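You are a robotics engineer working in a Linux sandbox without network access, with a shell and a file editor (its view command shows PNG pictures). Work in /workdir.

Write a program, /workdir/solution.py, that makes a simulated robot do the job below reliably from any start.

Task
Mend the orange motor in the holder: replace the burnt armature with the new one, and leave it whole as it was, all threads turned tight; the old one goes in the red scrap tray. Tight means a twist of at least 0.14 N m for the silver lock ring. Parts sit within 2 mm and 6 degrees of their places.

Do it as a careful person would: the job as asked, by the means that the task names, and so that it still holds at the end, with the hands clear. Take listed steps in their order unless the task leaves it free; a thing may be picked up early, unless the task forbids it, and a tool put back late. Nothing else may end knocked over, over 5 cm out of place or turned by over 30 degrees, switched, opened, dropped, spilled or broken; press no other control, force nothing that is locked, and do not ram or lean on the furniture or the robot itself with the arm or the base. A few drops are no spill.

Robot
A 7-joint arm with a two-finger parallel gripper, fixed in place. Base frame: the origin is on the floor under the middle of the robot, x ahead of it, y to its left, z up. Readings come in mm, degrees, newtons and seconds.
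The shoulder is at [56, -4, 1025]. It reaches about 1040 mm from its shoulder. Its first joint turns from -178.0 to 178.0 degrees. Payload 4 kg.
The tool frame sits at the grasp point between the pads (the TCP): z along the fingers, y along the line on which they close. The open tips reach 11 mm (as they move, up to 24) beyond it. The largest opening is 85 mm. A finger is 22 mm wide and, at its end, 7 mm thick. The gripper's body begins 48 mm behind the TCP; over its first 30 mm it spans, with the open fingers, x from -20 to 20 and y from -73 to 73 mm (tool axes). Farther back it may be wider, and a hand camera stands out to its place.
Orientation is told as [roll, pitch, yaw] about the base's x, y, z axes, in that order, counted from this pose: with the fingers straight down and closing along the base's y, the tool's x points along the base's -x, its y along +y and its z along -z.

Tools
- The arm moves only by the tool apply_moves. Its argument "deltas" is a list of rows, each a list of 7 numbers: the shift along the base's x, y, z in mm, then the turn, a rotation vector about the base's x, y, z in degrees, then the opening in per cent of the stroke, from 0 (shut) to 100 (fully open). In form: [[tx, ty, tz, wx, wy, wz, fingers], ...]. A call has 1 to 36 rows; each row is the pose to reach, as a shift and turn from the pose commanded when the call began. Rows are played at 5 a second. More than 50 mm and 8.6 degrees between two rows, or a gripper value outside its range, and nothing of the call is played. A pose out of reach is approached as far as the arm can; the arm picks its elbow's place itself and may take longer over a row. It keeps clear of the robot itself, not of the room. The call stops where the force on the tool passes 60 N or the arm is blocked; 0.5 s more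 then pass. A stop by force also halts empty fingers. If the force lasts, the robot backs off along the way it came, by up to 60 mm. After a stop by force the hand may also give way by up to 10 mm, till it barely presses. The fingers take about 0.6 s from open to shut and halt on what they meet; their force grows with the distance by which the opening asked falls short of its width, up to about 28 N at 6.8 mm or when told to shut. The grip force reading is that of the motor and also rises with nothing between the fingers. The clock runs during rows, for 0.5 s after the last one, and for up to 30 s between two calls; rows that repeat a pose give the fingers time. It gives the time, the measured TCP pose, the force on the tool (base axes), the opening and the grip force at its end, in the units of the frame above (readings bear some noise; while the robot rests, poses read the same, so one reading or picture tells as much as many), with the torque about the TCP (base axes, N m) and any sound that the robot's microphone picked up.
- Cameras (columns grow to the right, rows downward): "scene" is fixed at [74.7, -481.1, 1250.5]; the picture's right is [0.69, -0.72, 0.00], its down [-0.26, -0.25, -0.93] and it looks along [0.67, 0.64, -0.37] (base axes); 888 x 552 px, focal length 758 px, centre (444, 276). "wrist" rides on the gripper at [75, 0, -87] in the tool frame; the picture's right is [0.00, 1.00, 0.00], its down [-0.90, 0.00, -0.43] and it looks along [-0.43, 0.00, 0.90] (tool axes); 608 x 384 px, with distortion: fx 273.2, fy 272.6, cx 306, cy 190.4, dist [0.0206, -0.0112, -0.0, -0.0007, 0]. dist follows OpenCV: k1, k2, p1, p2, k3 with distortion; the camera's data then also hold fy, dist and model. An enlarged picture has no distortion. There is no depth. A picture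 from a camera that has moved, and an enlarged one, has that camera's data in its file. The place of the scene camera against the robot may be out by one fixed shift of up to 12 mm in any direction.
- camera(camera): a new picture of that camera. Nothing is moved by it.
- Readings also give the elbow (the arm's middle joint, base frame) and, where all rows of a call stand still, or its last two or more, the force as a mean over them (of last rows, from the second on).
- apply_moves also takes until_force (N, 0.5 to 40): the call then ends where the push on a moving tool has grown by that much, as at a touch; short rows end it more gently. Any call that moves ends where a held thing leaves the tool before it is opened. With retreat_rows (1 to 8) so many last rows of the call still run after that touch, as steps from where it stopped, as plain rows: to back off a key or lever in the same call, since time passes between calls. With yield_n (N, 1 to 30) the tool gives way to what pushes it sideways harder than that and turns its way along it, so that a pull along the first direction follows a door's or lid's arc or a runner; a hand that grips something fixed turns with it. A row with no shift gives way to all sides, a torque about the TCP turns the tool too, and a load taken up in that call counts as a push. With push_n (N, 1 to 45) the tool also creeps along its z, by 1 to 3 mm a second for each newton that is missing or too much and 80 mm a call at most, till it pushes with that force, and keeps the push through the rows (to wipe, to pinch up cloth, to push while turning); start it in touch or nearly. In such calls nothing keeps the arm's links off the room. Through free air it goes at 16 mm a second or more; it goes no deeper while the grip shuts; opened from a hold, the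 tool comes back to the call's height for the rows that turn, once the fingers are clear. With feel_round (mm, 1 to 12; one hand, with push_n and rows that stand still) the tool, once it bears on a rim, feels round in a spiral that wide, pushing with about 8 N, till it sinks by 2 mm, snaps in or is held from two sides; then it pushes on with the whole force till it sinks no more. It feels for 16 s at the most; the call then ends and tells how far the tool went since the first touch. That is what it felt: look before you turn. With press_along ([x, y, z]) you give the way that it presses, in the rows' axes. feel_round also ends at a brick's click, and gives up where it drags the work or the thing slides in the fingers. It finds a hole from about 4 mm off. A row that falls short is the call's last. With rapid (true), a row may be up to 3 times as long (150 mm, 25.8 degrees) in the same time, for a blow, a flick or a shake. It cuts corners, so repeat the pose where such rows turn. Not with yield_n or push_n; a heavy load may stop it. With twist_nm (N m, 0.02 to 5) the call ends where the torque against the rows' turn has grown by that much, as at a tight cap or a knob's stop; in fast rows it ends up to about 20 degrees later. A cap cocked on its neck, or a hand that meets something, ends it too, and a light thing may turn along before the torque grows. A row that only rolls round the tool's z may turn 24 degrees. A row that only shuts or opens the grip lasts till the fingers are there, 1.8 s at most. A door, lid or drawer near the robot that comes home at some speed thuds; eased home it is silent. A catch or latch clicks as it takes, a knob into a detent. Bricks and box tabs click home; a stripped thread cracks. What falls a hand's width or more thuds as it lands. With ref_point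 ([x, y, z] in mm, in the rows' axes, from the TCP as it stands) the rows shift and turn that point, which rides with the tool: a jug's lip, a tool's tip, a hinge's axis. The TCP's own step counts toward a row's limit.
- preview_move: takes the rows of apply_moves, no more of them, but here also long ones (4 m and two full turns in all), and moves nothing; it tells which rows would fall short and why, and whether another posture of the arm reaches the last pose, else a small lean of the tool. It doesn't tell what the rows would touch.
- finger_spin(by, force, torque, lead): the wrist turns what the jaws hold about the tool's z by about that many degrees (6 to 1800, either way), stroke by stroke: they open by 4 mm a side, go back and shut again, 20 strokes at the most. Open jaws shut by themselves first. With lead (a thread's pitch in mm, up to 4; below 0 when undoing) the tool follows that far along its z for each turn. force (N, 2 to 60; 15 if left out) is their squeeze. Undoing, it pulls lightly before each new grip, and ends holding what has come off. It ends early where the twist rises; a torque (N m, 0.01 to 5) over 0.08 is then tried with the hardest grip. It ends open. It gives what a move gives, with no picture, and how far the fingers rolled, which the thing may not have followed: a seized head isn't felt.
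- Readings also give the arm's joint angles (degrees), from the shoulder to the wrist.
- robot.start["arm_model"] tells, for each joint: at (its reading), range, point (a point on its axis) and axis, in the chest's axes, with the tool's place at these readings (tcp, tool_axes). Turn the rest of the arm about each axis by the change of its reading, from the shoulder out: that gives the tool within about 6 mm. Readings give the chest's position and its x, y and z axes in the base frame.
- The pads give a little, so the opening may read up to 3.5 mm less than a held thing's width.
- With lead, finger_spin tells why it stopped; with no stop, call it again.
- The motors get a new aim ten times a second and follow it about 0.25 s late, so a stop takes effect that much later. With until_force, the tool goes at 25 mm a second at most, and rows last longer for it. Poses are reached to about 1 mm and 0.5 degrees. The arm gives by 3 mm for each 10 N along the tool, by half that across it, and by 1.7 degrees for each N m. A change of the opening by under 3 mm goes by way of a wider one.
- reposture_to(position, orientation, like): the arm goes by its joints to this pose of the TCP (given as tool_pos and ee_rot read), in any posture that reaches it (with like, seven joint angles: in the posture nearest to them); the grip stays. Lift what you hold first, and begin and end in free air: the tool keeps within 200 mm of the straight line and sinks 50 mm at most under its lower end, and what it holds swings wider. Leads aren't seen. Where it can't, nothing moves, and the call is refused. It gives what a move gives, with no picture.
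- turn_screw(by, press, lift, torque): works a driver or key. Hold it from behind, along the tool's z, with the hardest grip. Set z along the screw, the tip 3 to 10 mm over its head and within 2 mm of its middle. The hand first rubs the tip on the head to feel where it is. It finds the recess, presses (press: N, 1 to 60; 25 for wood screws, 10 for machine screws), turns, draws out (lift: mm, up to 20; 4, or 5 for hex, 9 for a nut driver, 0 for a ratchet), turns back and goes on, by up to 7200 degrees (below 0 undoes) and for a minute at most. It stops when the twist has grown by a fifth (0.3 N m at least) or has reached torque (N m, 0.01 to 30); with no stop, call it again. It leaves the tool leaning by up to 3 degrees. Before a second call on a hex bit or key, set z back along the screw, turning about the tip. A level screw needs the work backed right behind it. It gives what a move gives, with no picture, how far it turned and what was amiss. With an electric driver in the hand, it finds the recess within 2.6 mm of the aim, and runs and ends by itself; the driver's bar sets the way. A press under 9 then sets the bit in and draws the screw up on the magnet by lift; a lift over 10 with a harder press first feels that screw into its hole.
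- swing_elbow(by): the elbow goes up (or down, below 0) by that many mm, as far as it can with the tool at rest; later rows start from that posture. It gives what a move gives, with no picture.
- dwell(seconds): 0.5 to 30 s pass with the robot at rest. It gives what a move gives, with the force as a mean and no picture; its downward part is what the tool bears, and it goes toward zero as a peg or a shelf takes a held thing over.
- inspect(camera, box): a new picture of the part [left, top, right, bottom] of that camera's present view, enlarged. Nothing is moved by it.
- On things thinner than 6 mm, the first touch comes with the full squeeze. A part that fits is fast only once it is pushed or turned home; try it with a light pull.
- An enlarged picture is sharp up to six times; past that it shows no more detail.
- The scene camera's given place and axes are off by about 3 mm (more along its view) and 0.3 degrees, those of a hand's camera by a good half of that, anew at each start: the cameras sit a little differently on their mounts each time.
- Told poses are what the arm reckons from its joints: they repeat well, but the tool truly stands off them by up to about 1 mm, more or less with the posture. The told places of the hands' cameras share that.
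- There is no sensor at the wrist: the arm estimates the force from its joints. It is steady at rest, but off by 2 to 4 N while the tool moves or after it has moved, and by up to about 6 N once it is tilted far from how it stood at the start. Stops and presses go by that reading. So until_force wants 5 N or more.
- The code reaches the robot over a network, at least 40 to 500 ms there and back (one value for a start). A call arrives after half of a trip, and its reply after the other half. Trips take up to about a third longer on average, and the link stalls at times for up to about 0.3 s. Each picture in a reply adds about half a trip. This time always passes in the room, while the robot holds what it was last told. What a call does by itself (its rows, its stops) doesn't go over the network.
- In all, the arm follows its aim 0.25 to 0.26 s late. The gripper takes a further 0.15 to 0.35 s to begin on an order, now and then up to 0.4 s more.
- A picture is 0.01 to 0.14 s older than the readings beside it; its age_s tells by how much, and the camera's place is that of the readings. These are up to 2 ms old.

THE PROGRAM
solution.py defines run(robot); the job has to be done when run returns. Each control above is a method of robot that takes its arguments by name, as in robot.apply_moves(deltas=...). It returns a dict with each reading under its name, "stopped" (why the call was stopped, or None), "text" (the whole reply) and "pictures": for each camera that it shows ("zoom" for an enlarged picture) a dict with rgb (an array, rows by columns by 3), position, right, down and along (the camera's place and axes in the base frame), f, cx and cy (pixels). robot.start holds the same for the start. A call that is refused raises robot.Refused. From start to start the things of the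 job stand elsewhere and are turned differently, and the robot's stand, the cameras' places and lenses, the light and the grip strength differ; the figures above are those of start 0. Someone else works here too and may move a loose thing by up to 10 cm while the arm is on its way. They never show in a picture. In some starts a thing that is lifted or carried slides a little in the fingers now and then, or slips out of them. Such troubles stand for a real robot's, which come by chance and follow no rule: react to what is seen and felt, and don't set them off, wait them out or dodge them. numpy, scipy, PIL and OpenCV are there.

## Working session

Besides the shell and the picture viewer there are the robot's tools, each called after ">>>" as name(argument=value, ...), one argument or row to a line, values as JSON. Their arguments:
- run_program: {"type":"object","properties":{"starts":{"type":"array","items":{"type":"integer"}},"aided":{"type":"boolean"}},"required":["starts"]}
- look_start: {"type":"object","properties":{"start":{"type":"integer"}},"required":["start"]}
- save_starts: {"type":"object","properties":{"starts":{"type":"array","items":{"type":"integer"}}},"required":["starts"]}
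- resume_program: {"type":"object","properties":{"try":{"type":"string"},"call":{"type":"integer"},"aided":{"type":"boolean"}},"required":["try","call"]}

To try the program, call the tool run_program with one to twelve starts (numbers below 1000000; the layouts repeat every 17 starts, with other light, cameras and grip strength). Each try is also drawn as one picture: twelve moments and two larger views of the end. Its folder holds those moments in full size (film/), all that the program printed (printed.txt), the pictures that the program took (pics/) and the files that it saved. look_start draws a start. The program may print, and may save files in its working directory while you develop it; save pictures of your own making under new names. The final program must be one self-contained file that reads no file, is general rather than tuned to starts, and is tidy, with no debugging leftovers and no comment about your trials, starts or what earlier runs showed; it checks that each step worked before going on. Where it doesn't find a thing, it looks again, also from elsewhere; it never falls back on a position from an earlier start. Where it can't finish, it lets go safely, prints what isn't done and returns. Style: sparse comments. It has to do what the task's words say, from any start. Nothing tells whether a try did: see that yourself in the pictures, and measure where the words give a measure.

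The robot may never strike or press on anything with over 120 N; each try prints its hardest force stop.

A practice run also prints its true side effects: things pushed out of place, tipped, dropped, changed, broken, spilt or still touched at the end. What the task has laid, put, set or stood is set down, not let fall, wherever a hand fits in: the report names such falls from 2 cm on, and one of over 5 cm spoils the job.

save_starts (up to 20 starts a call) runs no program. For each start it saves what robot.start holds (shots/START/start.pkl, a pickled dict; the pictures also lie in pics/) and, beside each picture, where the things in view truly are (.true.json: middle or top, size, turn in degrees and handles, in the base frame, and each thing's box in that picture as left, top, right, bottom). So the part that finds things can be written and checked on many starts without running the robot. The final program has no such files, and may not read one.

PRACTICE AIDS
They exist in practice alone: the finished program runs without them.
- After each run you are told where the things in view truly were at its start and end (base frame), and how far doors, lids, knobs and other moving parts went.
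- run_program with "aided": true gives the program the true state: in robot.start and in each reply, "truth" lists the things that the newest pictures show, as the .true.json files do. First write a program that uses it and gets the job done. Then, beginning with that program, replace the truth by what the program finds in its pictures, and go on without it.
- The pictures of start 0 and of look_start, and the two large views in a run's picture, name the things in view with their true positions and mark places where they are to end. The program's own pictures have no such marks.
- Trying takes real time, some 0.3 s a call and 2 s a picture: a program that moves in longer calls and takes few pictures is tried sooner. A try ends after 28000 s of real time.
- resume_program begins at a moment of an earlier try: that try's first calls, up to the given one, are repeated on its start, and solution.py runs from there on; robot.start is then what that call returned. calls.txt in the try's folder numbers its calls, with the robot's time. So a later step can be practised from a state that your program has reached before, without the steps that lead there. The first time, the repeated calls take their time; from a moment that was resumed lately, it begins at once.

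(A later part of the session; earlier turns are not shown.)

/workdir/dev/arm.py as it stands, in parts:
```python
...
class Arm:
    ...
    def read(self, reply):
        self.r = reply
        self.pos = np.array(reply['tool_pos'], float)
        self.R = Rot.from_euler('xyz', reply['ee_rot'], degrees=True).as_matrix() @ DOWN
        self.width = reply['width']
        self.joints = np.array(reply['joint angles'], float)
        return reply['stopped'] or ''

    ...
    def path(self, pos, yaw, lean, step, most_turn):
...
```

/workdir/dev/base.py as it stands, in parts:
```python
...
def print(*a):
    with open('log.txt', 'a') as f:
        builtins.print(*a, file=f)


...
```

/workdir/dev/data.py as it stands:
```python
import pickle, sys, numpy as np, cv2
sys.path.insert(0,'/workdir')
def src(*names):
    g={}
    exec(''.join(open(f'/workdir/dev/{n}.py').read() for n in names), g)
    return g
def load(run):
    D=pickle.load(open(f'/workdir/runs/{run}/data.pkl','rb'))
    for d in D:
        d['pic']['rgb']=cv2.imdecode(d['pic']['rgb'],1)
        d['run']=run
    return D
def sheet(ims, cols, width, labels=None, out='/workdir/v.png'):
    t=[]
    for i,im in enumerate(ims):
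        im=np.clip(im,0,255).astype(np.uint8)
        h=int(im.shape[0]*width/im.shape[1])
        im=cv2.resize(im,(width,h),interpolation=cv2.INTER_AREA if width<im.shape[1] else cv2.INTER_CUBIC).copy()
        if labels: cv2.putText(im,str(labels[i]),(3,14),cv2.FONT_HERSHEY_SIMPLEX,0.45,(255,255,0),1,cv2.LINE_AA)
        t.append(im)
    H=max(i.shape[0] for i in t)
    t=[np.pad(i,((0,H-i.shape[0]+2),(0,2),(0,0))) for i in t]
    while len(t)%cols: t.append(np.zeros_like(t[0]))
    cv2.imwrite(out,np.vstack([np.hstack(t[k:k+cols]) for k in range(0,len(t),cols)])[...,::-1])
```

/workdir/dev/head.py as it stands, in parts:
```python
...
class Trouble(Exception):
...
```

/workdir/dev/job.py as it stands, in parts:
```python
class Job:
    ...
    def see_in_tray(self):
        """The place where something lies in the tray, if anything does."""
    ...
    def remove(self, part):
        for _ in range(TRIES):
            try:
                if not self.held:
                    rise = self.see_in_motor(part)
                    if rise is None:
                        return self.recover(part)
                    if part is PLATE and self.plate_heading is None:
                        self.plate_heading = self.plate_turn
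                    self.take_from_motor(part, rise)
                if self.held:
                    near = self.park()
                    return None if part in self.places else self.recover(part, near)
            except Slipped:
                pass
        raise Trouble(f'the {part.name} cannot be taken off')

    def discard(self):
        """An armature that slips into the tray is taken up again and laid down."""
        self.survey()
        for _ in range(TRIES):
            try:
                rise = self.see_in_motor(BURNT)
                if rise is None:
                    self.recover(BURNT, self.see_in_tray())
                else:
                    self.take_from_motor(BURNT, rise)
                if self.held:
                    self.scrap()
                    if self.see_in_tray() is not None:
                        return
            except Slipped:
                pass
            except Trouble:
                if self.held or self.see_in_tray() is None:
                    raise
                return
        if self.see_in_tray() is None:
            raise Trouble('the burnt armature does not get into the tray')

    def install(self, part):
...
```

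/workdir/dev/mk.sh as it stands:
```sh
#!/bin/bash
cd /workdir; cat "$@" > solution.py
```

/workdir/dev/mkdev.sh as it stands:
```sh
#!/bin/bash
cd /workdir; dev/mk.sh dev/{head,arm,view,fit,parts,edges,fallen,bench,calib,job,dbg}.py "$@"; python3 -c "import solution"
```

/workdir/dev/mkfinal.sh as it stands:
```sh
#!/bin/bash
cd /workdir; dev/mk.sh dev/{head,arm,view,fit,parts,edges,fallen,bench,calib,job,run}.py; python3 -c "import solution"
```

```bash
cd /workdir && python3 - <<'E'
import sys; sys.path.insert(0,'/workdir/dev')
from data import *
import glob
ims=[]
for run in sorted(glob.glob('/workdir/runs/031_start*')):
    d=load(run.split('/')[-1]); t=d[-1]['truth']; t0=d[3]['truth']
    print(run[-7:], t0['end bell']['yaw'], {k:t[k]['yaw'] for k in ('end bell','spacer','brush plate','lock ring','new armature')})
    if len(ims)<1:
        ims+=[x['pic']['rgb'] for x in d if x['part']=='end bell' and 'see_on_bench' in x['where']][:3]
sheet(ims,3,450)
E
```

```text
start34 -90.0 {'end bell': -5.0, 'spacer': -64.0, 'brush plate': -91.0, 'lock ring': -174.0, 'new armature': -97.0}
start37 -90.0 {'end bell': -105.0, 'spacer': -82.0, 'brush plate': -88.0, 'lock ring': 56.0, 'new armature': -88.0}
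start38 -135.0 {'end bell': -128.0, 'spacer': -130.0, 'brush plate': -135.0, 'lock ring': -36.0, 'new armature': -117.0}
start39 -90.0 {'end bell': -90.0, 'spacer': -84.0, 'brush plate': -89.0, 'lock ring': 56.0, 'new armature': -71.0}
start40 -90.0 {'end bell': -87.0, 'spacer': -98.0, 'brush plate': -89.0, 'lock ring': -107.0, 'new armature': -53.0}
start43 -90.0 {'end bell': -97.0, 'spacer': -51.0, 'brush plate': -90.0, 'lock ring': 152.0, 'new armature': -71.0}
start44 -135.0 {'end bell': 126.0, 'spacer': -125.0, 'brush plate': -135.0, 'lock ring': 83.0, 'new armature': -109.0}
start45 -90.0 {'end bell': -81.0, 'spacer': -98.0, 'brush plate': -90.0, 'lock ring': -95.0, 'new armature': -76.0}
start46 -90.0 {'end bell': -94.0, 'spacer': -116.0, 'brush plate': -90.0, 'lock ring': -119.0, 'new armature': -115.0}
start47 -45.0 {'end bell': -49.0, 'spacer': -41.0, 'brush plate': -45.0, 'lock ring': 121.0, 'new armature': -65.0}
start49 -90.0 {'end bell': -97.0, 'spacer': -91.0, 'brush plate': -91.0, 'lock ring': 87.0, 'new armature': -80.0}
start50 -90.0 {'end bell': -90.0, 'spacer': -93.0, 'brush plate': -90.0, 'lock ring': -14.0, 'new armature': -79.0}
```

View /workdir/v.png

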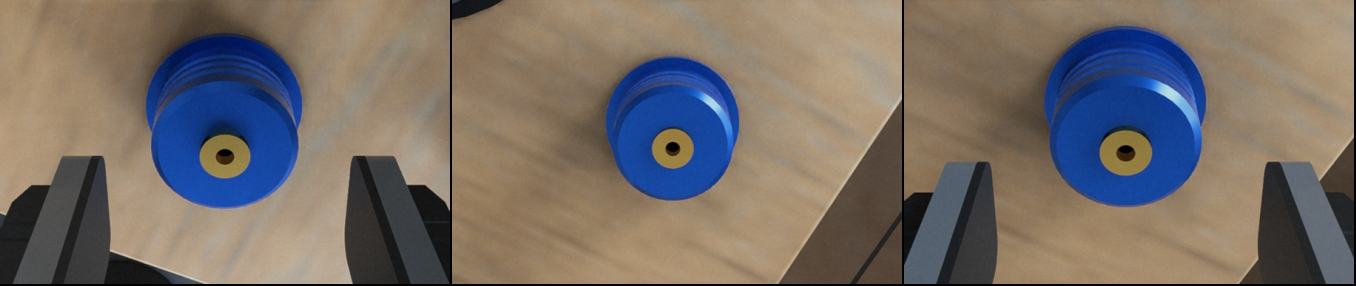

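```bash
cd /workdir && python3 - <<'E'
p='dev/job.py'; s=open(p).read()
def rep(a,b,n=1):
    global s
    assert s.count(a)==n,(a,s.count(a))
    s=s.replace(a,b)
rep('''                if self.held or self.see_in_tray() is None:
                    raise
                return
        if self.see_in_tray() is None:
            raise Trouble('the burnt armature does not get into the tray')
''','''                if self.held:
                    raise
                break
        if self.see_in_tray() is None:
            raise Trouble('the burnt armature does not get into the tray')
        print('The burnt armature slipped into the tray and could not be laid down afresh.')
''')
open(p,'w').write(s)
E
dev/mkdev.sh; cat dev/events.py
```

```text
import sys,glob,re
for f in sorted(glob.glob(f'/workdir/runs/{sys.argv[1]}*/log.txt')):
    L=open(f).read().splitlines(); ev=[]; last=''; n=''
    for l in L:
        m=re.match(r'(\d+) t=\S* (\S+) (\S*) \[([^]]*)\]',l)
        if m: n,last,part=m[1],m[3],m[4]
        if '!!' in l and 'TOUCH' not in l and 'finger_spin' not in l: ev.append(f"{n} {last.split('<')[0]} {part}: {l.split('!!')[1][:60]}")
        if 'TOUCH' in l and not re.search(r' (lower_to|feel_bench|scrap|touch_down)',l): ev.append(f"{n} touch in {last}")
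        if '> clues' in l: ev.append(f"{n} search {part}")
        if '> detour' in l: ev.append(f"{n} detour")
        m=re.search(r'> lower_to \[\] (\S+)',l)
        if m and abs(float(m[1]))>1.6: ev.append(f"{n} {last.split('<')[1]} {part} high {m[1]}")
        m=re.search(r'fit_held (.*) shift \[(.*)\] pitch (\S+) match (\S+)',l)
        if m:
            s=[float(x) for x in m[2].split(',')]
            if max(map(abs,s))>2 or abs(float(m[3]))>4 or float(m[4])<0.7: ev.append(f"{n} held {m[1]} {s} p{m[3]} m{m[4]}")
        if re.search(r'see_in_motor .* None',l): ev.append(f"{n} not in motor {part}")
        if re.search(r'(spot_is_bare|burnt_is_in_tray) .* False',l): ev.append(f"{n} {l.split()[1]} False")
    spins=[re.search(r'rolled: (\S+)',l)[1][:-2]+('T' if 'torque' in l else '') for l in L if 'finger_spin' in l]
    print(f.split('/')[-2], 'DONE' if L[-1]=='DONE' else 'FAILED', ' '.join(spins)); 
    if ev: print('    '+'; '.join(ev)[:int(sys.argv[2]) if len(sys.argv)>2 else 900])
```

>>> run_program(
  starts=[130,131,132,133,134,135,136,137,138,139,140,141],
  aided=true,
)

```text
start 130: the program ran to its end; ended at 741 s after 279 calls; force stops 0; side effects: none; picture: runs/039_start130/film.png
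truly, at the start (base frame, mm): new armature middle [731.0, -75.0, 802.0], turned -83.0 degrees; blue end bell middle [680.0, 5.0, 851.0], turned -90.0 degrees; silver lock ring middle [680.0, 5.0, 840.0], turned -90.0 degrees; red scrap tray top [660.0, -230.0, 764.0], turned -93.0 degrees; red scrap tray middle [660.0, -230.0, 772.0], turned -93.0 degrees; beech block middle [731.0, -75.0, 770.0], turned -75.0 degrees
truly, at the end (base frame, mm): new armature middle [680.0, 5.0, 829.0], turned -76.0 degrees; blue end bell middle [680.0, 5.0, 851.0], turned -81.0 degrees; silver lock ring middle [680.0, 5.0, 840.0], turned -96.0 degrees; burnt armature middle [657.0, -216.0, 775.0], turned 176.0 degrees; red scrap tray top [660.0, -230.0, 764.0], turned -93.0 degrees; beech block middle [731.0, -75.0, 770.0], turned -75.0 degrees; red scrap tray middle [660.0, -230.0, 772.0], turned -93.0 degrees; insulating tape middle [845.0, -90.0, 769.0], turned 90.0 degrees
truly, parts that move: flat parts box lid turns from 0 (shut) to 170 (open) degrees: -0 at the start, -0 to -0 on the way, -0 at the end

start 131: the program ran to its end; ended at 794 s after 330 calls; force stops 0; side effects: none; picture: runs/039_start131/film.png
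truly, at the start (base frame, mm): new armature middle [571.0, -64.0, 802.0], turned -123.0 degrees; blue end bell middle [630.0, 5.0, 851.0], turned -90.0 degrees; silver lock ring middle [630.0, 5.0, 840.0], turned -90.0 degrees; red scrap tray top [610.0, -230.0, 764.0], turned -93.0 degrees; red scrap tray middle [610.0, -230.0, 772.0], turned -93.0 degrees
truly, at the end (base frame, mm): new armature middle [630.0, 5.0, 829.0], turned -115.0 degrees; blue end bell middle [630.0, 5.0, 851.0], turned -117.0 degrees; silver lock ring middle [630.0, 5.0, 840.0], turned -91.0 degrees; burnt armature middle [609.0, -220.0, 775.0], turned 177.0 degrees; red scrap tray top [610.0, -232.0, 764.0], turned -93.0 degrees; beech block middle [571.0, -64.0, 770.0], turned -115.0 degrees; red scrap tray middle [610.0, -232.0, 772.0], turned -93.0 degrees; insulating tape middle [795.0, -90.0, 769.0], turned 90.0 degrees; motor leaflet middle [633.0, 366.0, 893.0], turned -91.0 degrees
truly, parts that move: flat parts box lid turns from 0 (shut) to 170 (open) degrees: -0 at the start, -0 to -0 on the way, -0 at the end

start 132: the program ran to its end; ended at 771 s after 291 calls; force stops 0; side effects: none; picture: runs/039_start132/film.png
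truly, at the start (base frame, mm): new armature middle [571.0, 348.0, 802.0], turned -76.0 degrees; blue end bell middle [548.0, 484.0, 851.0], turned -45.0 degrees; silver lock ring middle [548.0, 484.0, 840.0], turned -45.0 degrees; red scrap tray top [700.0, 304.0, 764.0], turned -48.0 degrees
truly, at the end (base frame, mm): new armature middle [548.0, 484.0, 829.0], turned -65.0 degrees; blue end bell middle [548.0, 484.0, 851.0], turned -47.0 degrees; silver lock ring middle [548.0, 484.0, 840.0], turned -29.0 degrees; burnt armature middle [698.0, 305.0, 775.0], turned -137.0 degrees; red scrap tray top [700.0, 304.0, 764.0], turned -48.0 degrees; beech block middle [571.0, 348.0, 770.0], turned -68.0 degrees; red scrap tray middle [700.0, 304.0, 772.0], turned -48.0 degrees; motor leaflet middle [308.0, 718.0, 893.0], turned -46.0 degrees; insulating tape middle [732.0, 534.0, 769.0], turned 135.0 degrees
truly, parts that move: flat parts box lid turns from 0 (shut) to 170 (open) degrees: -0 at the start, -0 to -0 on the way, -0 at the end

start 133: the program ran to its end; ended at 761 s after 295 calls; force stops 0; side effects: none; picture: runs/039_start133/film.png
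truly, at the start (base frame, mm): new armature middle [663.0, -37.0, 802.0], turned -69.0 degrees; blue end bell middle [580.0, 5.0, 851.0], turned -90.0 degrees; silver lock ring middle [580.0, 5.0, 840.0], turned -90.0 degrees; red scrap tray top [560.0, -230.0, 764.0], turned -93.0 degrees
truly, at the end (base frame, mm): new armature middle [580.0, 5.0, 829.0], turned -66.0 degrees; blue end bell middle [580.0, 5.0, 851.0], turned -82.0 degrees; silver lock ring middle [580.0, 5.0, 840.0], turned -110.0 degrees; burnt armature middle [559.0, -224.0, 775.0], turned 177.0 degrees; red scrap tray top [560.0, -230.0, 764.0], turned -93.0 degrees; beech block middle [664.0, -37.0, 770.0], turned -61.0 degrees; red scrap tray middle [560.0, -230.0, 772.0], turned -93.0 degrees; insulating tape middle [745.0, -90.0, 769.0], turned 90.0 degrees; motor leaflet middle [583.0, 374.0, 893.0], turned -93.0 degrees
truly, parts that move: flat parts box lid turns from 0 (shut) to 170 (open) degrees: -0 at the start, -0 to -0 on the way, -0 at the end

start 134: the program ran to its end; ended at 712 s after 287 calls; force stops 0; side effects: none; picture: runs/039_start134/film.png
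truly, at the start (base frame, mm): new armature middle [778.0, 32.0, 802.0], turned -87.0 degrees; blue end bell middle [730.0, 105.0, 851.0], turned -90.0 degrees; silver lock ring middle [730.0, 105.0, 840.0], turned -90.0 degrees; red scrap tray top [710.0, -130.0, 764.0], turned -93.0 degrees; red scrap tray middle [710.0, -130.0, 772.0], turned -93.0 degrees
truly, at the end (base frame, mm): new armature middle [730.0, 105.0, 829.0], turned -80.0 degrees; blue end bell middle [730.0, 106.0, 851.0], turned -103.0 degrees; silver lock ring middle [730.0, 105.0, 840.0], turned -108.0 degrees; burnt armature middle [711.0, -121.0, 775.0], turned 177.0 degrees; red scrap tray top [710.0, -130.0, 764.0], turned -93.0 degrees; beech block middle [779.0, 31.0, 770.0], turned -79.0 degrees; red scrap tray middle [710.0, -130.0, 772.0], turned -93.0 degrees; insulating tape middle [895.0, 10.0, 769.0], turned 90.0 degrees
truly, parts that move: flat parts box lid turns from 0 (shut) to 170 (open) degrees: -0 at the start, -0 to -0 on the way, -0 at the end

start 135: the program ran to its end; ended at 664 s after 274 calls; force stops 0; side effects: none; picture: runs/039_start135/film.png
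truly, at the start (base frame, mm): new armature middle [564.0, -52.0, 802.0], turned -86.0 degrees; blue end bell middle [630.0, 5.0, 851.0], turned -90.0 degrees; silver lock ring middle [630.0, 5.0, 840.0], turned -90.0 degrees; red scrap tray top [610.0, -230.0, 764.0], turned -93.0 degrees; beech block middle [564.0, -52.0, 770.0], turned -78.0 degrees; motor leaflet middle [622.0, 295.0, 893.0], turned -90.0 degrees
truly, at the end (base frame, mm): new armature middle [630.0, 5.0, 829.0], turned -79.0 degrees; blue end bell middle [630.0, 5.0, 851.0], turned -104.0 degrees; silver lock ring middle [630.0, 5.0, 840.0], turned -152.0 degrees; burnt armature middle [610.0, -231.0, 775.0], turned -4.0 degrees; red scrap tray top [610.0, -230.0, 764.0], turned -93.0 degrees; beech block middle [563.0, -52.0, 770.0], turned -78.0 degrees; motor leaflet middle [622.0, 295.0, 893.0], turned -90.0 degrees; red scrap tray middle [610.0, -230.0, 772.0], turned -93.0 degrees; insulating tape middle [795.0, -90.0, 769.0], turned 90.0 degrees
truly, parts that move: flat parts box lid turns from 0 (shut) to 170 (open) degrees: -0 at the start, -0 to -0 on the way, -0 at the end

start 136: the program ran to its end; ended at 665 s after 280 calls; force stops 0; side effects: none; picture: runs/039_start136/film.png
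truly, at the start (base frame, mm): new armature middle [665.0, 44.0, 802.0], turned -102.0 degrees; blue end bell middle [730.0, 105.0, 851.0], turned -90.0 degrees; silver lock ring middle [730.0, 105.0, 840.0], turned -90.0 degrees; red scrap tray top [710.0, -130.0, 764.0], turned -93.0 degrees
truly, at the end (base frame, mm): new armature middle [730.0, 105.0, 829.0], turned -97.0 degrees; blue end bell middle [730.0, 105.0, 851.0], turned -78.0 degrees; silver lock ring middle [730.0, 105.0, 840.0], turned 163.0 degrees; burnt armature middle [712.0, -119.0, 775.0], turned 176.0 degrees; red scrap tray top [710.0, -131.0, 764.0], turned -93.0 degrees; beech block middle [665.0, 44.0, 770.0], turned -94.0 degrees; red scrap tray middle [710.0, -131.0, 772.0], turned -93.0 degrees; insulating tape middle [895.0, 10.0, 769.0], turned 90.0 degrees; motor leaflet middle [741.0, 425.0, 893.0], turned -88.0 degrees
truly, parts that move: flat parts box lid turns from 0 (shut) to 170 (open) degrees: -0 at the start, -0 to -0 on the way, -0 at the end

start 137: the program ran to its end; ended at 682 s after 273 calls; force stops 0; side effects: none; picture: runs/039_start137/film.png
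truly, at the start (base frame, mm): new armature middle [647.0, -83.0, 802.0], turned -56.0 degrees; blue end bell middle [580.0, 5.0, 851.0], turned -90.0 degrees; silver lock ring middle [580.0, 5.0, 840.0], turned -90.0 degrees; red scrap tray top [560.0, -230.0, 764.0], turned -93.0 degrees; beech block middle [647.0, -83.0, 770.0], turned -48.0 degrees; red scrap tray middle [560.0, -230.0, 772.0], turned -93.0 degrees; insulating tape middle [745.0, -90.0, 769.0], turned 90.0 degrees
truly, at the end (base frame, mm): new armature middle [580.0, 5.0, 829.0], turned -47.0 degrees; blue end bell middle [580.0, 5.0, 851.0], turned -94.0 degrees; silver lock ring middle [580.0, 5.0, 840.0], turned -107.0 degrees; burnt armature middle [560.0, -228.0, 775.0], turned 175.0 degrees; red scrap tray top [560.0, -230.0, 764.0], turned -93.0 degrees; beech block middle [647.0, -83.0, 770.0], turned -48.0 degrees; red scrap tray middle [560.0, -230.0, 772.0], turned -93.0 degrees; insulating tape middle [745.0, -90.0, 769.0], turned 90.0 degrees; motor leaflet middle [586.0, 353.0, 893.0], turned -90.0 degrees
truly, parts that move: flat parts box lid turns from 0 (shut) to 170 (open) degrees: -0 at the start, -0 to -0 on the way, -0 at the end

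start 138: the program ran to its end; ended at 682 s after 274 calls; force stops 0; side effects: none; picture: runs/039_start138/film.png
truly, at the start (base frame, mm): new armature middle [605.0, 8.0, 802.0], turned -119.0 degrees; blue end bell middle [580.0, 105.0, 851.0], turned -90.0 degrees; silver lock ring middle [580.0, 105.0, 840.0], turned -90.0 degrees; red scrap tray top [560.0, -130.0, 764.0], turned -93.0 degrees; motor leaflet middle [584.0, 442.0, 893.0], turned -89.0 degrees
truly, at the end (base frame, mm): new armature middle [580.0, 105.0, 829.0], turned -109.0 degrees; blue end bell middle [580.0, 105.0, 851.0], turned -82.0 degrees; silver lock ring middle [580.0, 105.0, 840.0], turned -111.0 degrees; burnt armature middle [562.0, -119.0, 775.0], turned 176.0 degrees; red scrap tray top [560.0, -131.0, 764.0], turned -93.0 degrees; beech block middle [605.0, 8.0, 770.0], turned -111.0 degrees; red scrap tray middle [560.0, -131.0, 772.0], turned -93.0 degrees; insulating tape middle [745.0, 10.0, 769.0], turned 90.0 degrees; motor leaflet middle [584.0, 442.0, 893.0], turned -89.0 degrees
truly, parts that move: flat parts box lid turns from 0 (shut) to 170 (open) degrees: -0 at the start, -0 to -0 on the way, -0 at the end

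start 139: the program ran to its end; ended at 757 s after 272 calls; force stops 0; side effects: none; picture: runs/039_start139/film.png
truly, at the start (base frame, mm): new armature middle [554.0, -107.0, 802.0], turned -101.0 degrees; blue end bell middle [630.0, 5.0, 851.0], turned -90.0 degrees; silver lock ring middle [630.0, 5.0, 840.0], turned -90.0 degrees; red scrap tray top [610.0, -230.0, 764.0], turned -93.0 degrees; beech block middle [554.0, -107.0, 770.0], turned -93.0 degrees; red scrap tray middle [610.0, -230.0, 772.0], turned -93.0 degrees
truly, at the end (base frame, mm): new armature middle [630.0, 5.0, 829.0], turned -88.0 degrees; blue end bell middle [630.0, 5.0, 851.0], turned -119.0 degrees; silver lock ring middle [630.0, 5.0, 840.0], turned -156.0 degrees; burnt armature middle [609.0, -225.0, 775.0], turned 178.0 degrees; red scrap tray top [610.0, -230.0, 764.0], turned -93.0 degrees; beech block middle [554.0, -107.0, 770.0], turned -93.0 degrees; red scrap tray middle [610.0, -230.0, 772.0], turned -93.0 degrees; insulating tape middle [795.0, -90.0, 769.0], turned 90.0 degrees; motor leaflet middle [621.0, 356.0, 893.0], turned -89.0 degrees
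truly, parts that move: labelled parts box lid turns from 0 (shut) to 170 (open) degrees: -0 at the start, -0 to -0 on the way, -0 at the end; flat parts box lid turns from 0 (shut) to 170 (open) degrees: -0 at the start, -0 to -0 on the way, -0 at the end

start 140: the program ran to its end; ended at 735 s after 284 calls; force stops 0; side effects: none; picture: runs/039_start140/film.png
truly, at the start (base frame, mm): new armature middle [594.0, -496.0, 802.0], turned -116.0 degrees; blue end bell middle [520.0, -442.0, 851.0], turned -135.0 degrees; silver lock ring middle [520.0, -442.0, 840.0], turned -135.0 degrees; red scrap tray top [339.0, -594.0, 764.0], turned -138.0 degrees; red scrap tray middle [339.0, -594.0, 772.0], turned -138.0 degrees
truly, at the end (base frame, mm): new armature middle [520.0, -442.0, 829.0], turned -116.0 degrees; blue end bell middle [520.0, -442.0, 851.0], turned 144.0 degrees; silver lock ring middle [520.0, -442.0, 840.0], turned -157.0 degrees; burnt armature middle [341.0, -590.0, 775.0], turned 134.0 degrees; red scrap tray top [339.0, -594.0, 764.0], turned -138.0 degrees; beech block middle [594.0, -496.0, 770.0], turned -108.0 degrees; red scrap tray middle [339.0, -594.0, 772.0], turned -138.0 degrees; motor leaflet middle [752.0, -212.0, 893.0], turned -138.0 degrees; insulating tape middle [569.0, -626.0, 769.0], turned 45.0 degrees
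truly, parts that move: flat parts box lid turns from 0 (shut) to 170 (open) degrees: -0 at the start, -0 to -0 on the way, -0 at the end

start 141: the program ran to its end; ended at 731 s after 277 calls; force stops 0; side effects: none; picture: runs/039_start141/film.png
truly, at the start (base frame, mm): new armature middle [658.0, -46.0, 802.0], turned -81.0 degrees; blue end bell middle [580.0, 55.0, 851.0], turned -90.0 degrees; silver lock ring middle [580.0, 55.0, 840.0], turned -90.0 degrees; red scrap tray top [560.0, -180.0, 764.0], turned -93.0 degrees; red scrap tray middle [560.0, -180.0, 772.0], turned -93.0 degrees
truly, at the end (base frame, mm): new armature middle [580.0, 55.0, 829.0], turned -70.0 degrees; blue end bell middle [580.0, 55.0, 851.0], turned -91.0 degrees; silver lock ring middle [580.0, 55.0, 840.0], turned 151.0 degrees; burnt armature middle [561.0, -176.0, 775.0], turned 177.0 degrees; red scrap tray top [560.0, -180.0, 764.0], turned -93.0 degrees; beech block middle [658.0, -46.0, 770.0], turned -73.0 degrees; red scrap tray middle [560.0, -180.0, 772.0], turned -93.0 degrees; motor leaflet middle [583.0, 373.0, 893.0], turned -86.0 degrees; insulating tape middle [745.0, -40.0, 769.0], turned 90.0 degrees
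truly, parts that move: flat parts box lid turns from 0 (shut) to 170 (open) degrees: -0 at the start, -0 to -0 on the way, -0 at the end
```

```bash
cd /workdir; python3 dev/events.py 039 600; grep -h "finger_spin.*torque" runs/039_start130/log.txt | sed -e 's/.*!!//' | cut -c1-260; wc -l solution.py
```

```text
039_start130 DONE -170 -170 -170 -170 -170 -170 -170 170 170 170 170 170 170 135T 1T
    63 held lock ring [-0.26, 0.25, -1.95] p-0.35 m0.62; 237 fit_in lock ring high 9.14
039_start131 DONE -170 -170 -170 -170 -170 -170 -170 170 170 170 170 170 170 135T 1T
    62 held lock ring [0.71, 0.03, 3.02] p-9.21 m0.63; 67 held lock ring [-1.03, -0.56, -3.38] p8.11 m0.93; 69 park lock ring high 1.88; 178 search brush plate; 183 detour; 199 held brush plate [1.48, 0.31, 2.84] p-4.43 m0.62; 201 park brush plate high 2.93; 218 held brush plate [-0.15, -0.54, -0.43] p2.35 m0.69
039_start132 DONE -170 -170 -170 -170 -170 -170 -170 170 170 170 170 170 170 144T 60 60 2T
    62 held lock ring [0.07, 0.01, -3.23] p0.84 m0.58; 67 held lock ring [0.35, 0.83, 2.28] p-0.6 m0.93; 181 held brush plate [-0.02, 0.45, -2.59] p0.9 m0.98; 233 search lock ring
039_start133 DONE -170 -170 -170 -170 -170 -170 -170 170 170 170 170 170 170 135T 22T 60 22T 1T
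    62 held lock ring [-0.49, 0.23, -1.13] p-0.78 m0.69; 199 search spacer
039_start134 DONE -170 -170 -170 -170 -170 -170 -170 170 170 170 170 170 170 136T 1T
    123 park brush plate:  stopped in row 7: the held thing left the tool; the command; 129 not in motor brush plate; 133 search brush plate
039_start135 DONE -170 -170 -170 -170 -170 -170 -170 170 170 170 170 170 170 136T 1T
    19 detour; 64 held lock ring [-0.29, 0.11, -1.84] p-0.95 m0.69
039_start136 DONE -170 -170 -170 -170 -170 -170 -170 170 170 170 170 170 170 136T 1T
    82 detour; 93 detour; 209 detour; 220 detour; 242 held lock ring [0.37, 0.5, -3.28] p-1.64 m0.88
039_start137 DONE -170 -170 -170 -170 -170 -170 -170 170 170 170 170 170 170 144T 1T
    62 held lock ring [-0.15, 0.17, -1.93] p2.34 m0.58
039_start138 DONE -170 -170 -170 -170 -170 -170 -170 170 170 170 170 170 170 135T 1T
    62 held lock ring [0.13, -0.03, 2.43] p-9.93 m0.7; 67 held lock ring [-1.47, -0.02, -3.98] p7.96 m1.0; 103 held spacer [0.1, -0.09, -0.39] p4.42 m0.75
039_start139 DONE -170 -170 -170 -170 -170 -170 -170 170 170 170 170 170 170 135T 12T
    62 held lock ring [0.44, -0.03, -0.46] p-0.13 m0.69
039_start140 DONE -170 -170 -170 -170 -170 -170 -170 170 170 170 170 170 170 144T 60 60 1T
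    61 held lock ring [0.09, -0.42, 0.24] p1.58 m0.68; 68 park lock ring high 2.29; 117 detour; 128 detour; 173 detour; 184 detour; 206 held spacer [-0.1, -0.71, -0.13] p4.95 m0.83
039_start141 DONE -170 -170 -170 -170 -170 -170 -170 170 170 170 170 170 170 135T 2T
    237 fit_in lock ring high 13.94; 238 held lock ring [-0.06, -0.13, -0.11] p-4.13 m0.98
 fingers rolled: 135.0 | strokes: 3 | stopped: the twist at the wrist rose to the torque asked for
 fingers rolled: 1.0 | strokes: 2 | stopped: the twist at the wrist rose to the torque asked for
1639 solution.py
```

```bash
cd /workdir && grep -l "heard" runs/03[19]_start*/log.txt | xargs -r grep -h "heard" | grep -o "heard: [a-z ]*" | sort | uniq -c; dev/mkfinal.sh; python3 - <<'E'
import ast,re,collections
s=open('/workdir/solution.py').read(); t=ast.parse(s)
names=collections.Counter(re.findall(r'[A-Za-z_][A-Za-z_0-9]*',s))
defs=[n.name for n in ast.walk(t) if isinstance(n,(ast.FunctionDef,ast.ClassDef))]
defs+=[x.id for n in t.body if isinstance(n,ast.Assign) for x in ast.walk(n.targets[0]) if isinstance(x,ast.Name)]
defs+=[a.asname or a.name for n in t.body if isinstance(n,(ast.Import,ast.ImportFrom)) for a in n.names]
print('unused',[d for d in defs if names[d]<2])
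for f in ast.walk(t):
    if isinstance(f,ast.FunctionDef):
        used={x.id for x in ast.walk(f) if isinstance(x,ast.Name) and isinstance(x.ctx,ast.Load)}
        st={x.id for x in ast.walk(f) if isinstance(x,ast.Name) and isinstance(x.ctx,ast.Store)}|{a.arg for a in f.args.args}
        u=st-used-{'_','self'}
        if u: print(f.name,u)
print(len(s.splitlines()),'lines; longest',max(map(len,s.splitlines())),'; over 140:',sum(len(l)>140 for l in s.splitlines()))
E
cat dev/edges.py dev/calib.py
```

```text
unused ['run', '__str__']
motor_guesses {'score'}
bells_from_above {'mask'}
copper_spots {'size'}
radius {'h'}
1512 lines; longest 156 ; over 140: 8


class Edges:
    """How strongly, and which way, the colours change at each pixel of a view."""

    def __init__(self, view, blur):
        self.view = view
        shade = cv2.GaussianBlur(np.log(view.rgb + 12), (0, 0), blur)
        dy, dx = (g * blur for g in np.gradient(shade, axis=(0, 1)))
        size = np.sqrt((dx * dx + dy * dy).mean(-1)) + 1e-6
        self.field = np.dstack([(dx * dx - dy * dy).mean(-1), 2 * (dx * dy).mean(-1)]) / (size * (size + 0.025))[..., None]

    def pattern(self, points, along):
        pixels = self.view.project(points)
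        t = self.view.project(points + 0.1 * along) - pixels
        t /= np.linalg.norm(t, axis=-1, keepdims=True) + 1e-9
        return pixels, np.stack([t[..., 1] ** 2 - t[..., 0] ** 2, -2 * t[..., 0] * t[..., 1]], -1)

    def match(self, points, along):
        """For points of an outline and the way it runs there: near 1 on such an edge, near 0 elsewhere."""
        pixels, weights = self.pattern(points, along)
        return (self.view.sample(pixels, self.field) * weights).sum(-1)

    def match_shifted(self, points, along, shifts):
        """The same, with the outline's picture shifted by each of these numbers of pixels."""
        pixels, weights = self.pattern(points, along)
        return np.einsum('snk,nk->sn', self.view.sample(pixels + shifts[:, None], self.field), weights)


@cache
def section(part):
    drawn = cv2.fillPoly(np.zeros((800, 250), np.uint8), [np.round(np.array(part.profile) * 10).astype(np.int32)], 1)
    return cv2.erode(drawn, np.ones((3, 3)))


def solid(part, points):
    """Which points, given in the part's own frame, lie inside it."""
    r, h = np.hypot(points[..., 0], points[..., 1]), points[..., 2]
    return (section(part)[np.clip(h * 10, 0, 799).astype(int), np.clip(r * 10, 0, 249).astype(int)] > 0) & (h > 0)


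def outline(part, foot, axes, eye):
    """Points on the edges that the part shows to this eye, and the way each edge runs."""
    eye = axes.T @ (eye - foot)
    points, along = [], []
    for k, (r, h) in enumerate(part.profile):
        if k not in part.faint:
            for a in np.linspace(0, 360, int(10 + 8 * np.sqrt(r)), endpoint=False):
                points.append(at(r * heading(a), h))
                along.append(at(heading(a + 90), 0))
        r0, h0 = part.profile[k - 1]
        if h0 - h > 5 and abs(r0 - r) < 0.5 and np.hypot(*eye[:2]) > r:
            count = 6 if abs(eye[2]) > np.hypot(*eye[:2]) else int(h0 - h) + 2
            for side in (-1, 1):
                a = bearing(eye) + side * np.degrees(np.arccos(r / np.hypot(*eye[:2])))
                points += [at(r * heading(a), z) for z in np.linspace(h + 1, h0 - 1, count)]
                along += [UP] * count
    points, along = np.array(points), np.array(along)
    sight = (eye - points) / np.linalg.norm(eye - points, axis=1, keepdims=True)
    seen = ~solid(part, points[:, None] + sight[:, None] * np.geomspace(0.4, 45, 60)[:, None]).any(1)
    return foot + points[seen] @ axes.T, along[seen] @ axes.T


def grid(*ranges):
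    return np.stack(np.meshgrid(*[np.arange(-int(half / step), int(half / step) + 1) * step for half, step in ranges]), -1).reshape(-1, len(ranges))


def fit_outline(view, part, foot, axes, reach, leeway=np.eye(3)):
    """Shifts the part, by up to reach along the rows of leeway, to where its outline matches best."""
    scale = view.K[0, 0] / view.depth(foot + axes[:, 2] * part.height)
    step = max(0.3, 0.8 / scale, max(reach) / 40)
    for step, spans in ((step, reach), (step / 4, np.minimum(reach, step * 1.1))):
        points, along = outline(part, foot, axes, view.eye)
        shifts = grid(*[(span, step) for span in spans]) @ leeway
        edges = Edges(view, max(1.2, 0.7 * step * scale))
        match = np.concatenate([edges.match(points + s[:, None], along).mean(-1) for s in np.array_split(shifts, len(shifts) // 4000 + 1)])
        foot = foot + shifts[match.argmax()]
    return foot, match.max()


def fit_held(view, part, foot, axes, pivot, higher):
    """The pose of a part that may have slid down, or swung about, the grip at pivot, or may sit so much higher than thought.

    The y of axes is the closing line."""
    points, along = outline(part, np.zeros(3), np.eye(3), axes.T @ (view.eye - foot))
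    slide = min(part.height - part.tips + 3, 20.0)
    slack = np.array([1.0, 0.7, 8.0, 4.0])

    def pose(q):
        turned = axes @ Rot.from_euler('y', q[3], degrees=True).as_matrix()
        return pivot + axes @ q[:3] + turned @ (axes.T @ (foot - pivot)), turned

    def match(q, edges):
        place, turned = pose(q)
        return edges.match(place + points @ turned.T, along @ turned.T).mean()

    def cost(q, edges):
        return 0.02 * np.sum(np.log1p((q / slack) ** 2)) + 0.3 * max(q[2] - higher, 0) - match(q, edges)

    coarse, fine = Edges(view, max(1.2, 0.25 * view.K[0, 0] / view.depth(pivot))), Edges(view, 1.3)
    tries = np.insert(grid((1.0, 0.5), (slide, 0.5), (12.0, 3.0)), 1, 0, axis=1)
    q = min(tries[tries[:, 2] <= higher], key=lambda q: cost(q, coarse))
    for edges in (coarse, fine):
        first = q + np.vstack([np.zeros(4), np.diag([0.3, 0.3, 0.4, 1.0])])
        q = minimize(cost, q, (edges,), 'Nelder-Mead', options={'initial_simplex': first, 'xatol': 0.03, 'fatol': 1e-3}).x
    return *pose(q), match(q, fine)


def tower_heading(view, foot):
    """The heading of the line through the brush plate's two towers, if they show."""
    u, v = np.linspace(6, 10.6, 5), np.linspace(-2.6, 2.6, 5)
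    points = np.array([(a, b, PLATE.height) for a in (5.3, 11.35) for b in v] + [(a, b, PLATE.height) for b in (-3.6, 3.6) for a in u])
    along = np.repeat(np.eye(3)[[1, 0]], 10, axis=0)
    turns = Rot.from_euler('z', np.arange(360)[:, None], degrees=True).as_matrix().transpose(0, 2, 1)
    match = Edges(view, 2.0).match(foot + points @ turns, along @ turns).mean(-1).reshape(2, 180).mean(0)
    return float(match.argmax()) if match.max() > 0.4 else None


def find_bush(view, near, z):
    """The middle of the brass bush on the bell, at the level z."""
    plan = Plan(view, near, z, 18, 0.2)
    discs = [box for _, box, _ in blobs(shrink(plan.rgb[..., 0] - plan.rgb[..., 2] > 15, 1), 400)
             if np.abs(box[2:4] * plan.cell - 10).max() < 2.5]
    if len(discs) != 1:
        return None
    circle = np.array([*plan.place(discs[0][:2] + (discs[0][2:4] - 1) / 2), 5.0])
    outward = np.array([at(heading(a), 0) for a in range(0, 360, 6)])
    for reach in (1.2, 0.5):
        edge, _ = trace(view, at(circle, z) + circle[2] * outward, outward, reach, np.array([1.0, 0.3, 0.0]))
        fit = least_squares(lambda c: np.linalg.norm(edge[:, :2] - c[:2], axis=1) - c[2], circle, loss='soft_l1', f_scale=0.05)
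        circle = fit.x
    return at(circle, z) if np.median(np.abs(fit.fun)) < 0.08 else None


def solve_mount(sightings, z=None):
    """The bush's place and the camera's mounting error, from (picture, direction in camera axes) pairs."""
    def misses(q):
        out = []
        for pic, ray in sightings:
            eye, axes = remount(pic, q[3:])
            v = axes @ (q[:3] - eye)
            out += list((v[:2] - ray[:2] / ray[2] * v[2]) / 0.12)
        return np.concatenate([out, q[3:6] / 2.0, q[6:] / 0.18, [0.0 if z is None else (q[2] - z) / 0.2]])
    pic, ray = sightings[-1]
    eye, axes = remount(pic, np.zeros(6))
    fit = least_squares(misses, np.concatenate([eye + ray @ axes, np.zeros(6)]), x_scale=[1] * 6 + [0.1] * 3)
    return fit.x[:3], fit.x[3:], 0.12 * np.abs(fit.fun[:2 * len(sightings)]).max()
```

```bash
cd /workdir && grep -n "push_n\|trace(\|\.inside(\|widest\|samples" solution.py | cut -c1-170; awk 'length>140{print FILENAME": "FNR": "$0}' dev/{head,arm,view,fit,parts,edges,fallen,bench,calib,job}.py | cut -c1-200
```

```text
108:        self.aim, self.aim_R, self.samples = self.pos.copy(), self.R.copy(), 1
132:        elif stopped and 'out of reach' not in stopped or 'push_n' in options:
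138:                self.samples = 1 if np.linalg.norm(self.pos - self.aim) > 2.5 else min(self.samples + 1, 8)
139:                self.aim += (self.pos - self.aim) / self.samples
140:                self.aim_R = Rot.from_rotvec(Rot.from_matrix(self.R @ self.aim_R.T).as_rotvec() / self.samples).as_matrix() @ self.aim_R
290:        self.seen = view.inside(self.pixels)
297:def trace(view, points, outward, reach, contrast):
303:    g[~view.inside(line, 2)] = 0
725:        edge, _ = trace(view, at(circle, z) + circle[2] * outward, outward, reach, np.array([1.0, 0.3, 0.0]))
dev/arm.py: 118:         return [(self.aim + (pos - self.aim) * k / n, posture(self.yaw + turn * k / n, lean) @ Rot.from_rotvec(rest * (1 - k / n)).as_matrix())
dev/edges.py: 65:     return np.stack(np.meshgrid(*[np.arange(-int(half / step), int(half / step) + 1) * step for half, step in ranges]), -1).reshape(-1, len(ranges))
dev/fallen.py: 44:             q = minimize(lambda q: -match(q).sum(), np.zeros(5), method='Nelder-Mead', options={'initial_simplex': simplex, 'xatol': 0.05, 'fatol': 0.05}).x
dev/job.py: 214:         vias = [at((arm.aim + goal)[:2] / 2 + shift, max(self.carry_height(), min(arm.aim[2], goal[2]))) for shift in grid((200, 25.0), (200, 25.0))]
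dev/job.py: 255:         xy = xy[(reach < 770) & (reach > 380) & (self.map.look_up(self.map.edge, xy) > radius + 30) & (self.map.look_up(self.map.tall, xy) > 52)]
dev/job.py: 377:             if self.map.leaflet_room(hand).min() < -10 or in_tray and np.any((self.tray_room(hand) < 0) & (hand[:, 2] < self.bench + TRAY_RIM)):
dev/job.py: 467:             best = self.best_reachable([(min(self.map.room(pos + hand_outline(25) @ posture(yaw + turn, lean).T, others), 25) - 0.05 * abs(turn),
dev/job.py: 528:         floor = [at(middle + a * heading(long_side) + b * heading(long_side + 90), self.bench + TRAY_FLOOR) for a, b in grid((40, 10), (30, 10))]
```

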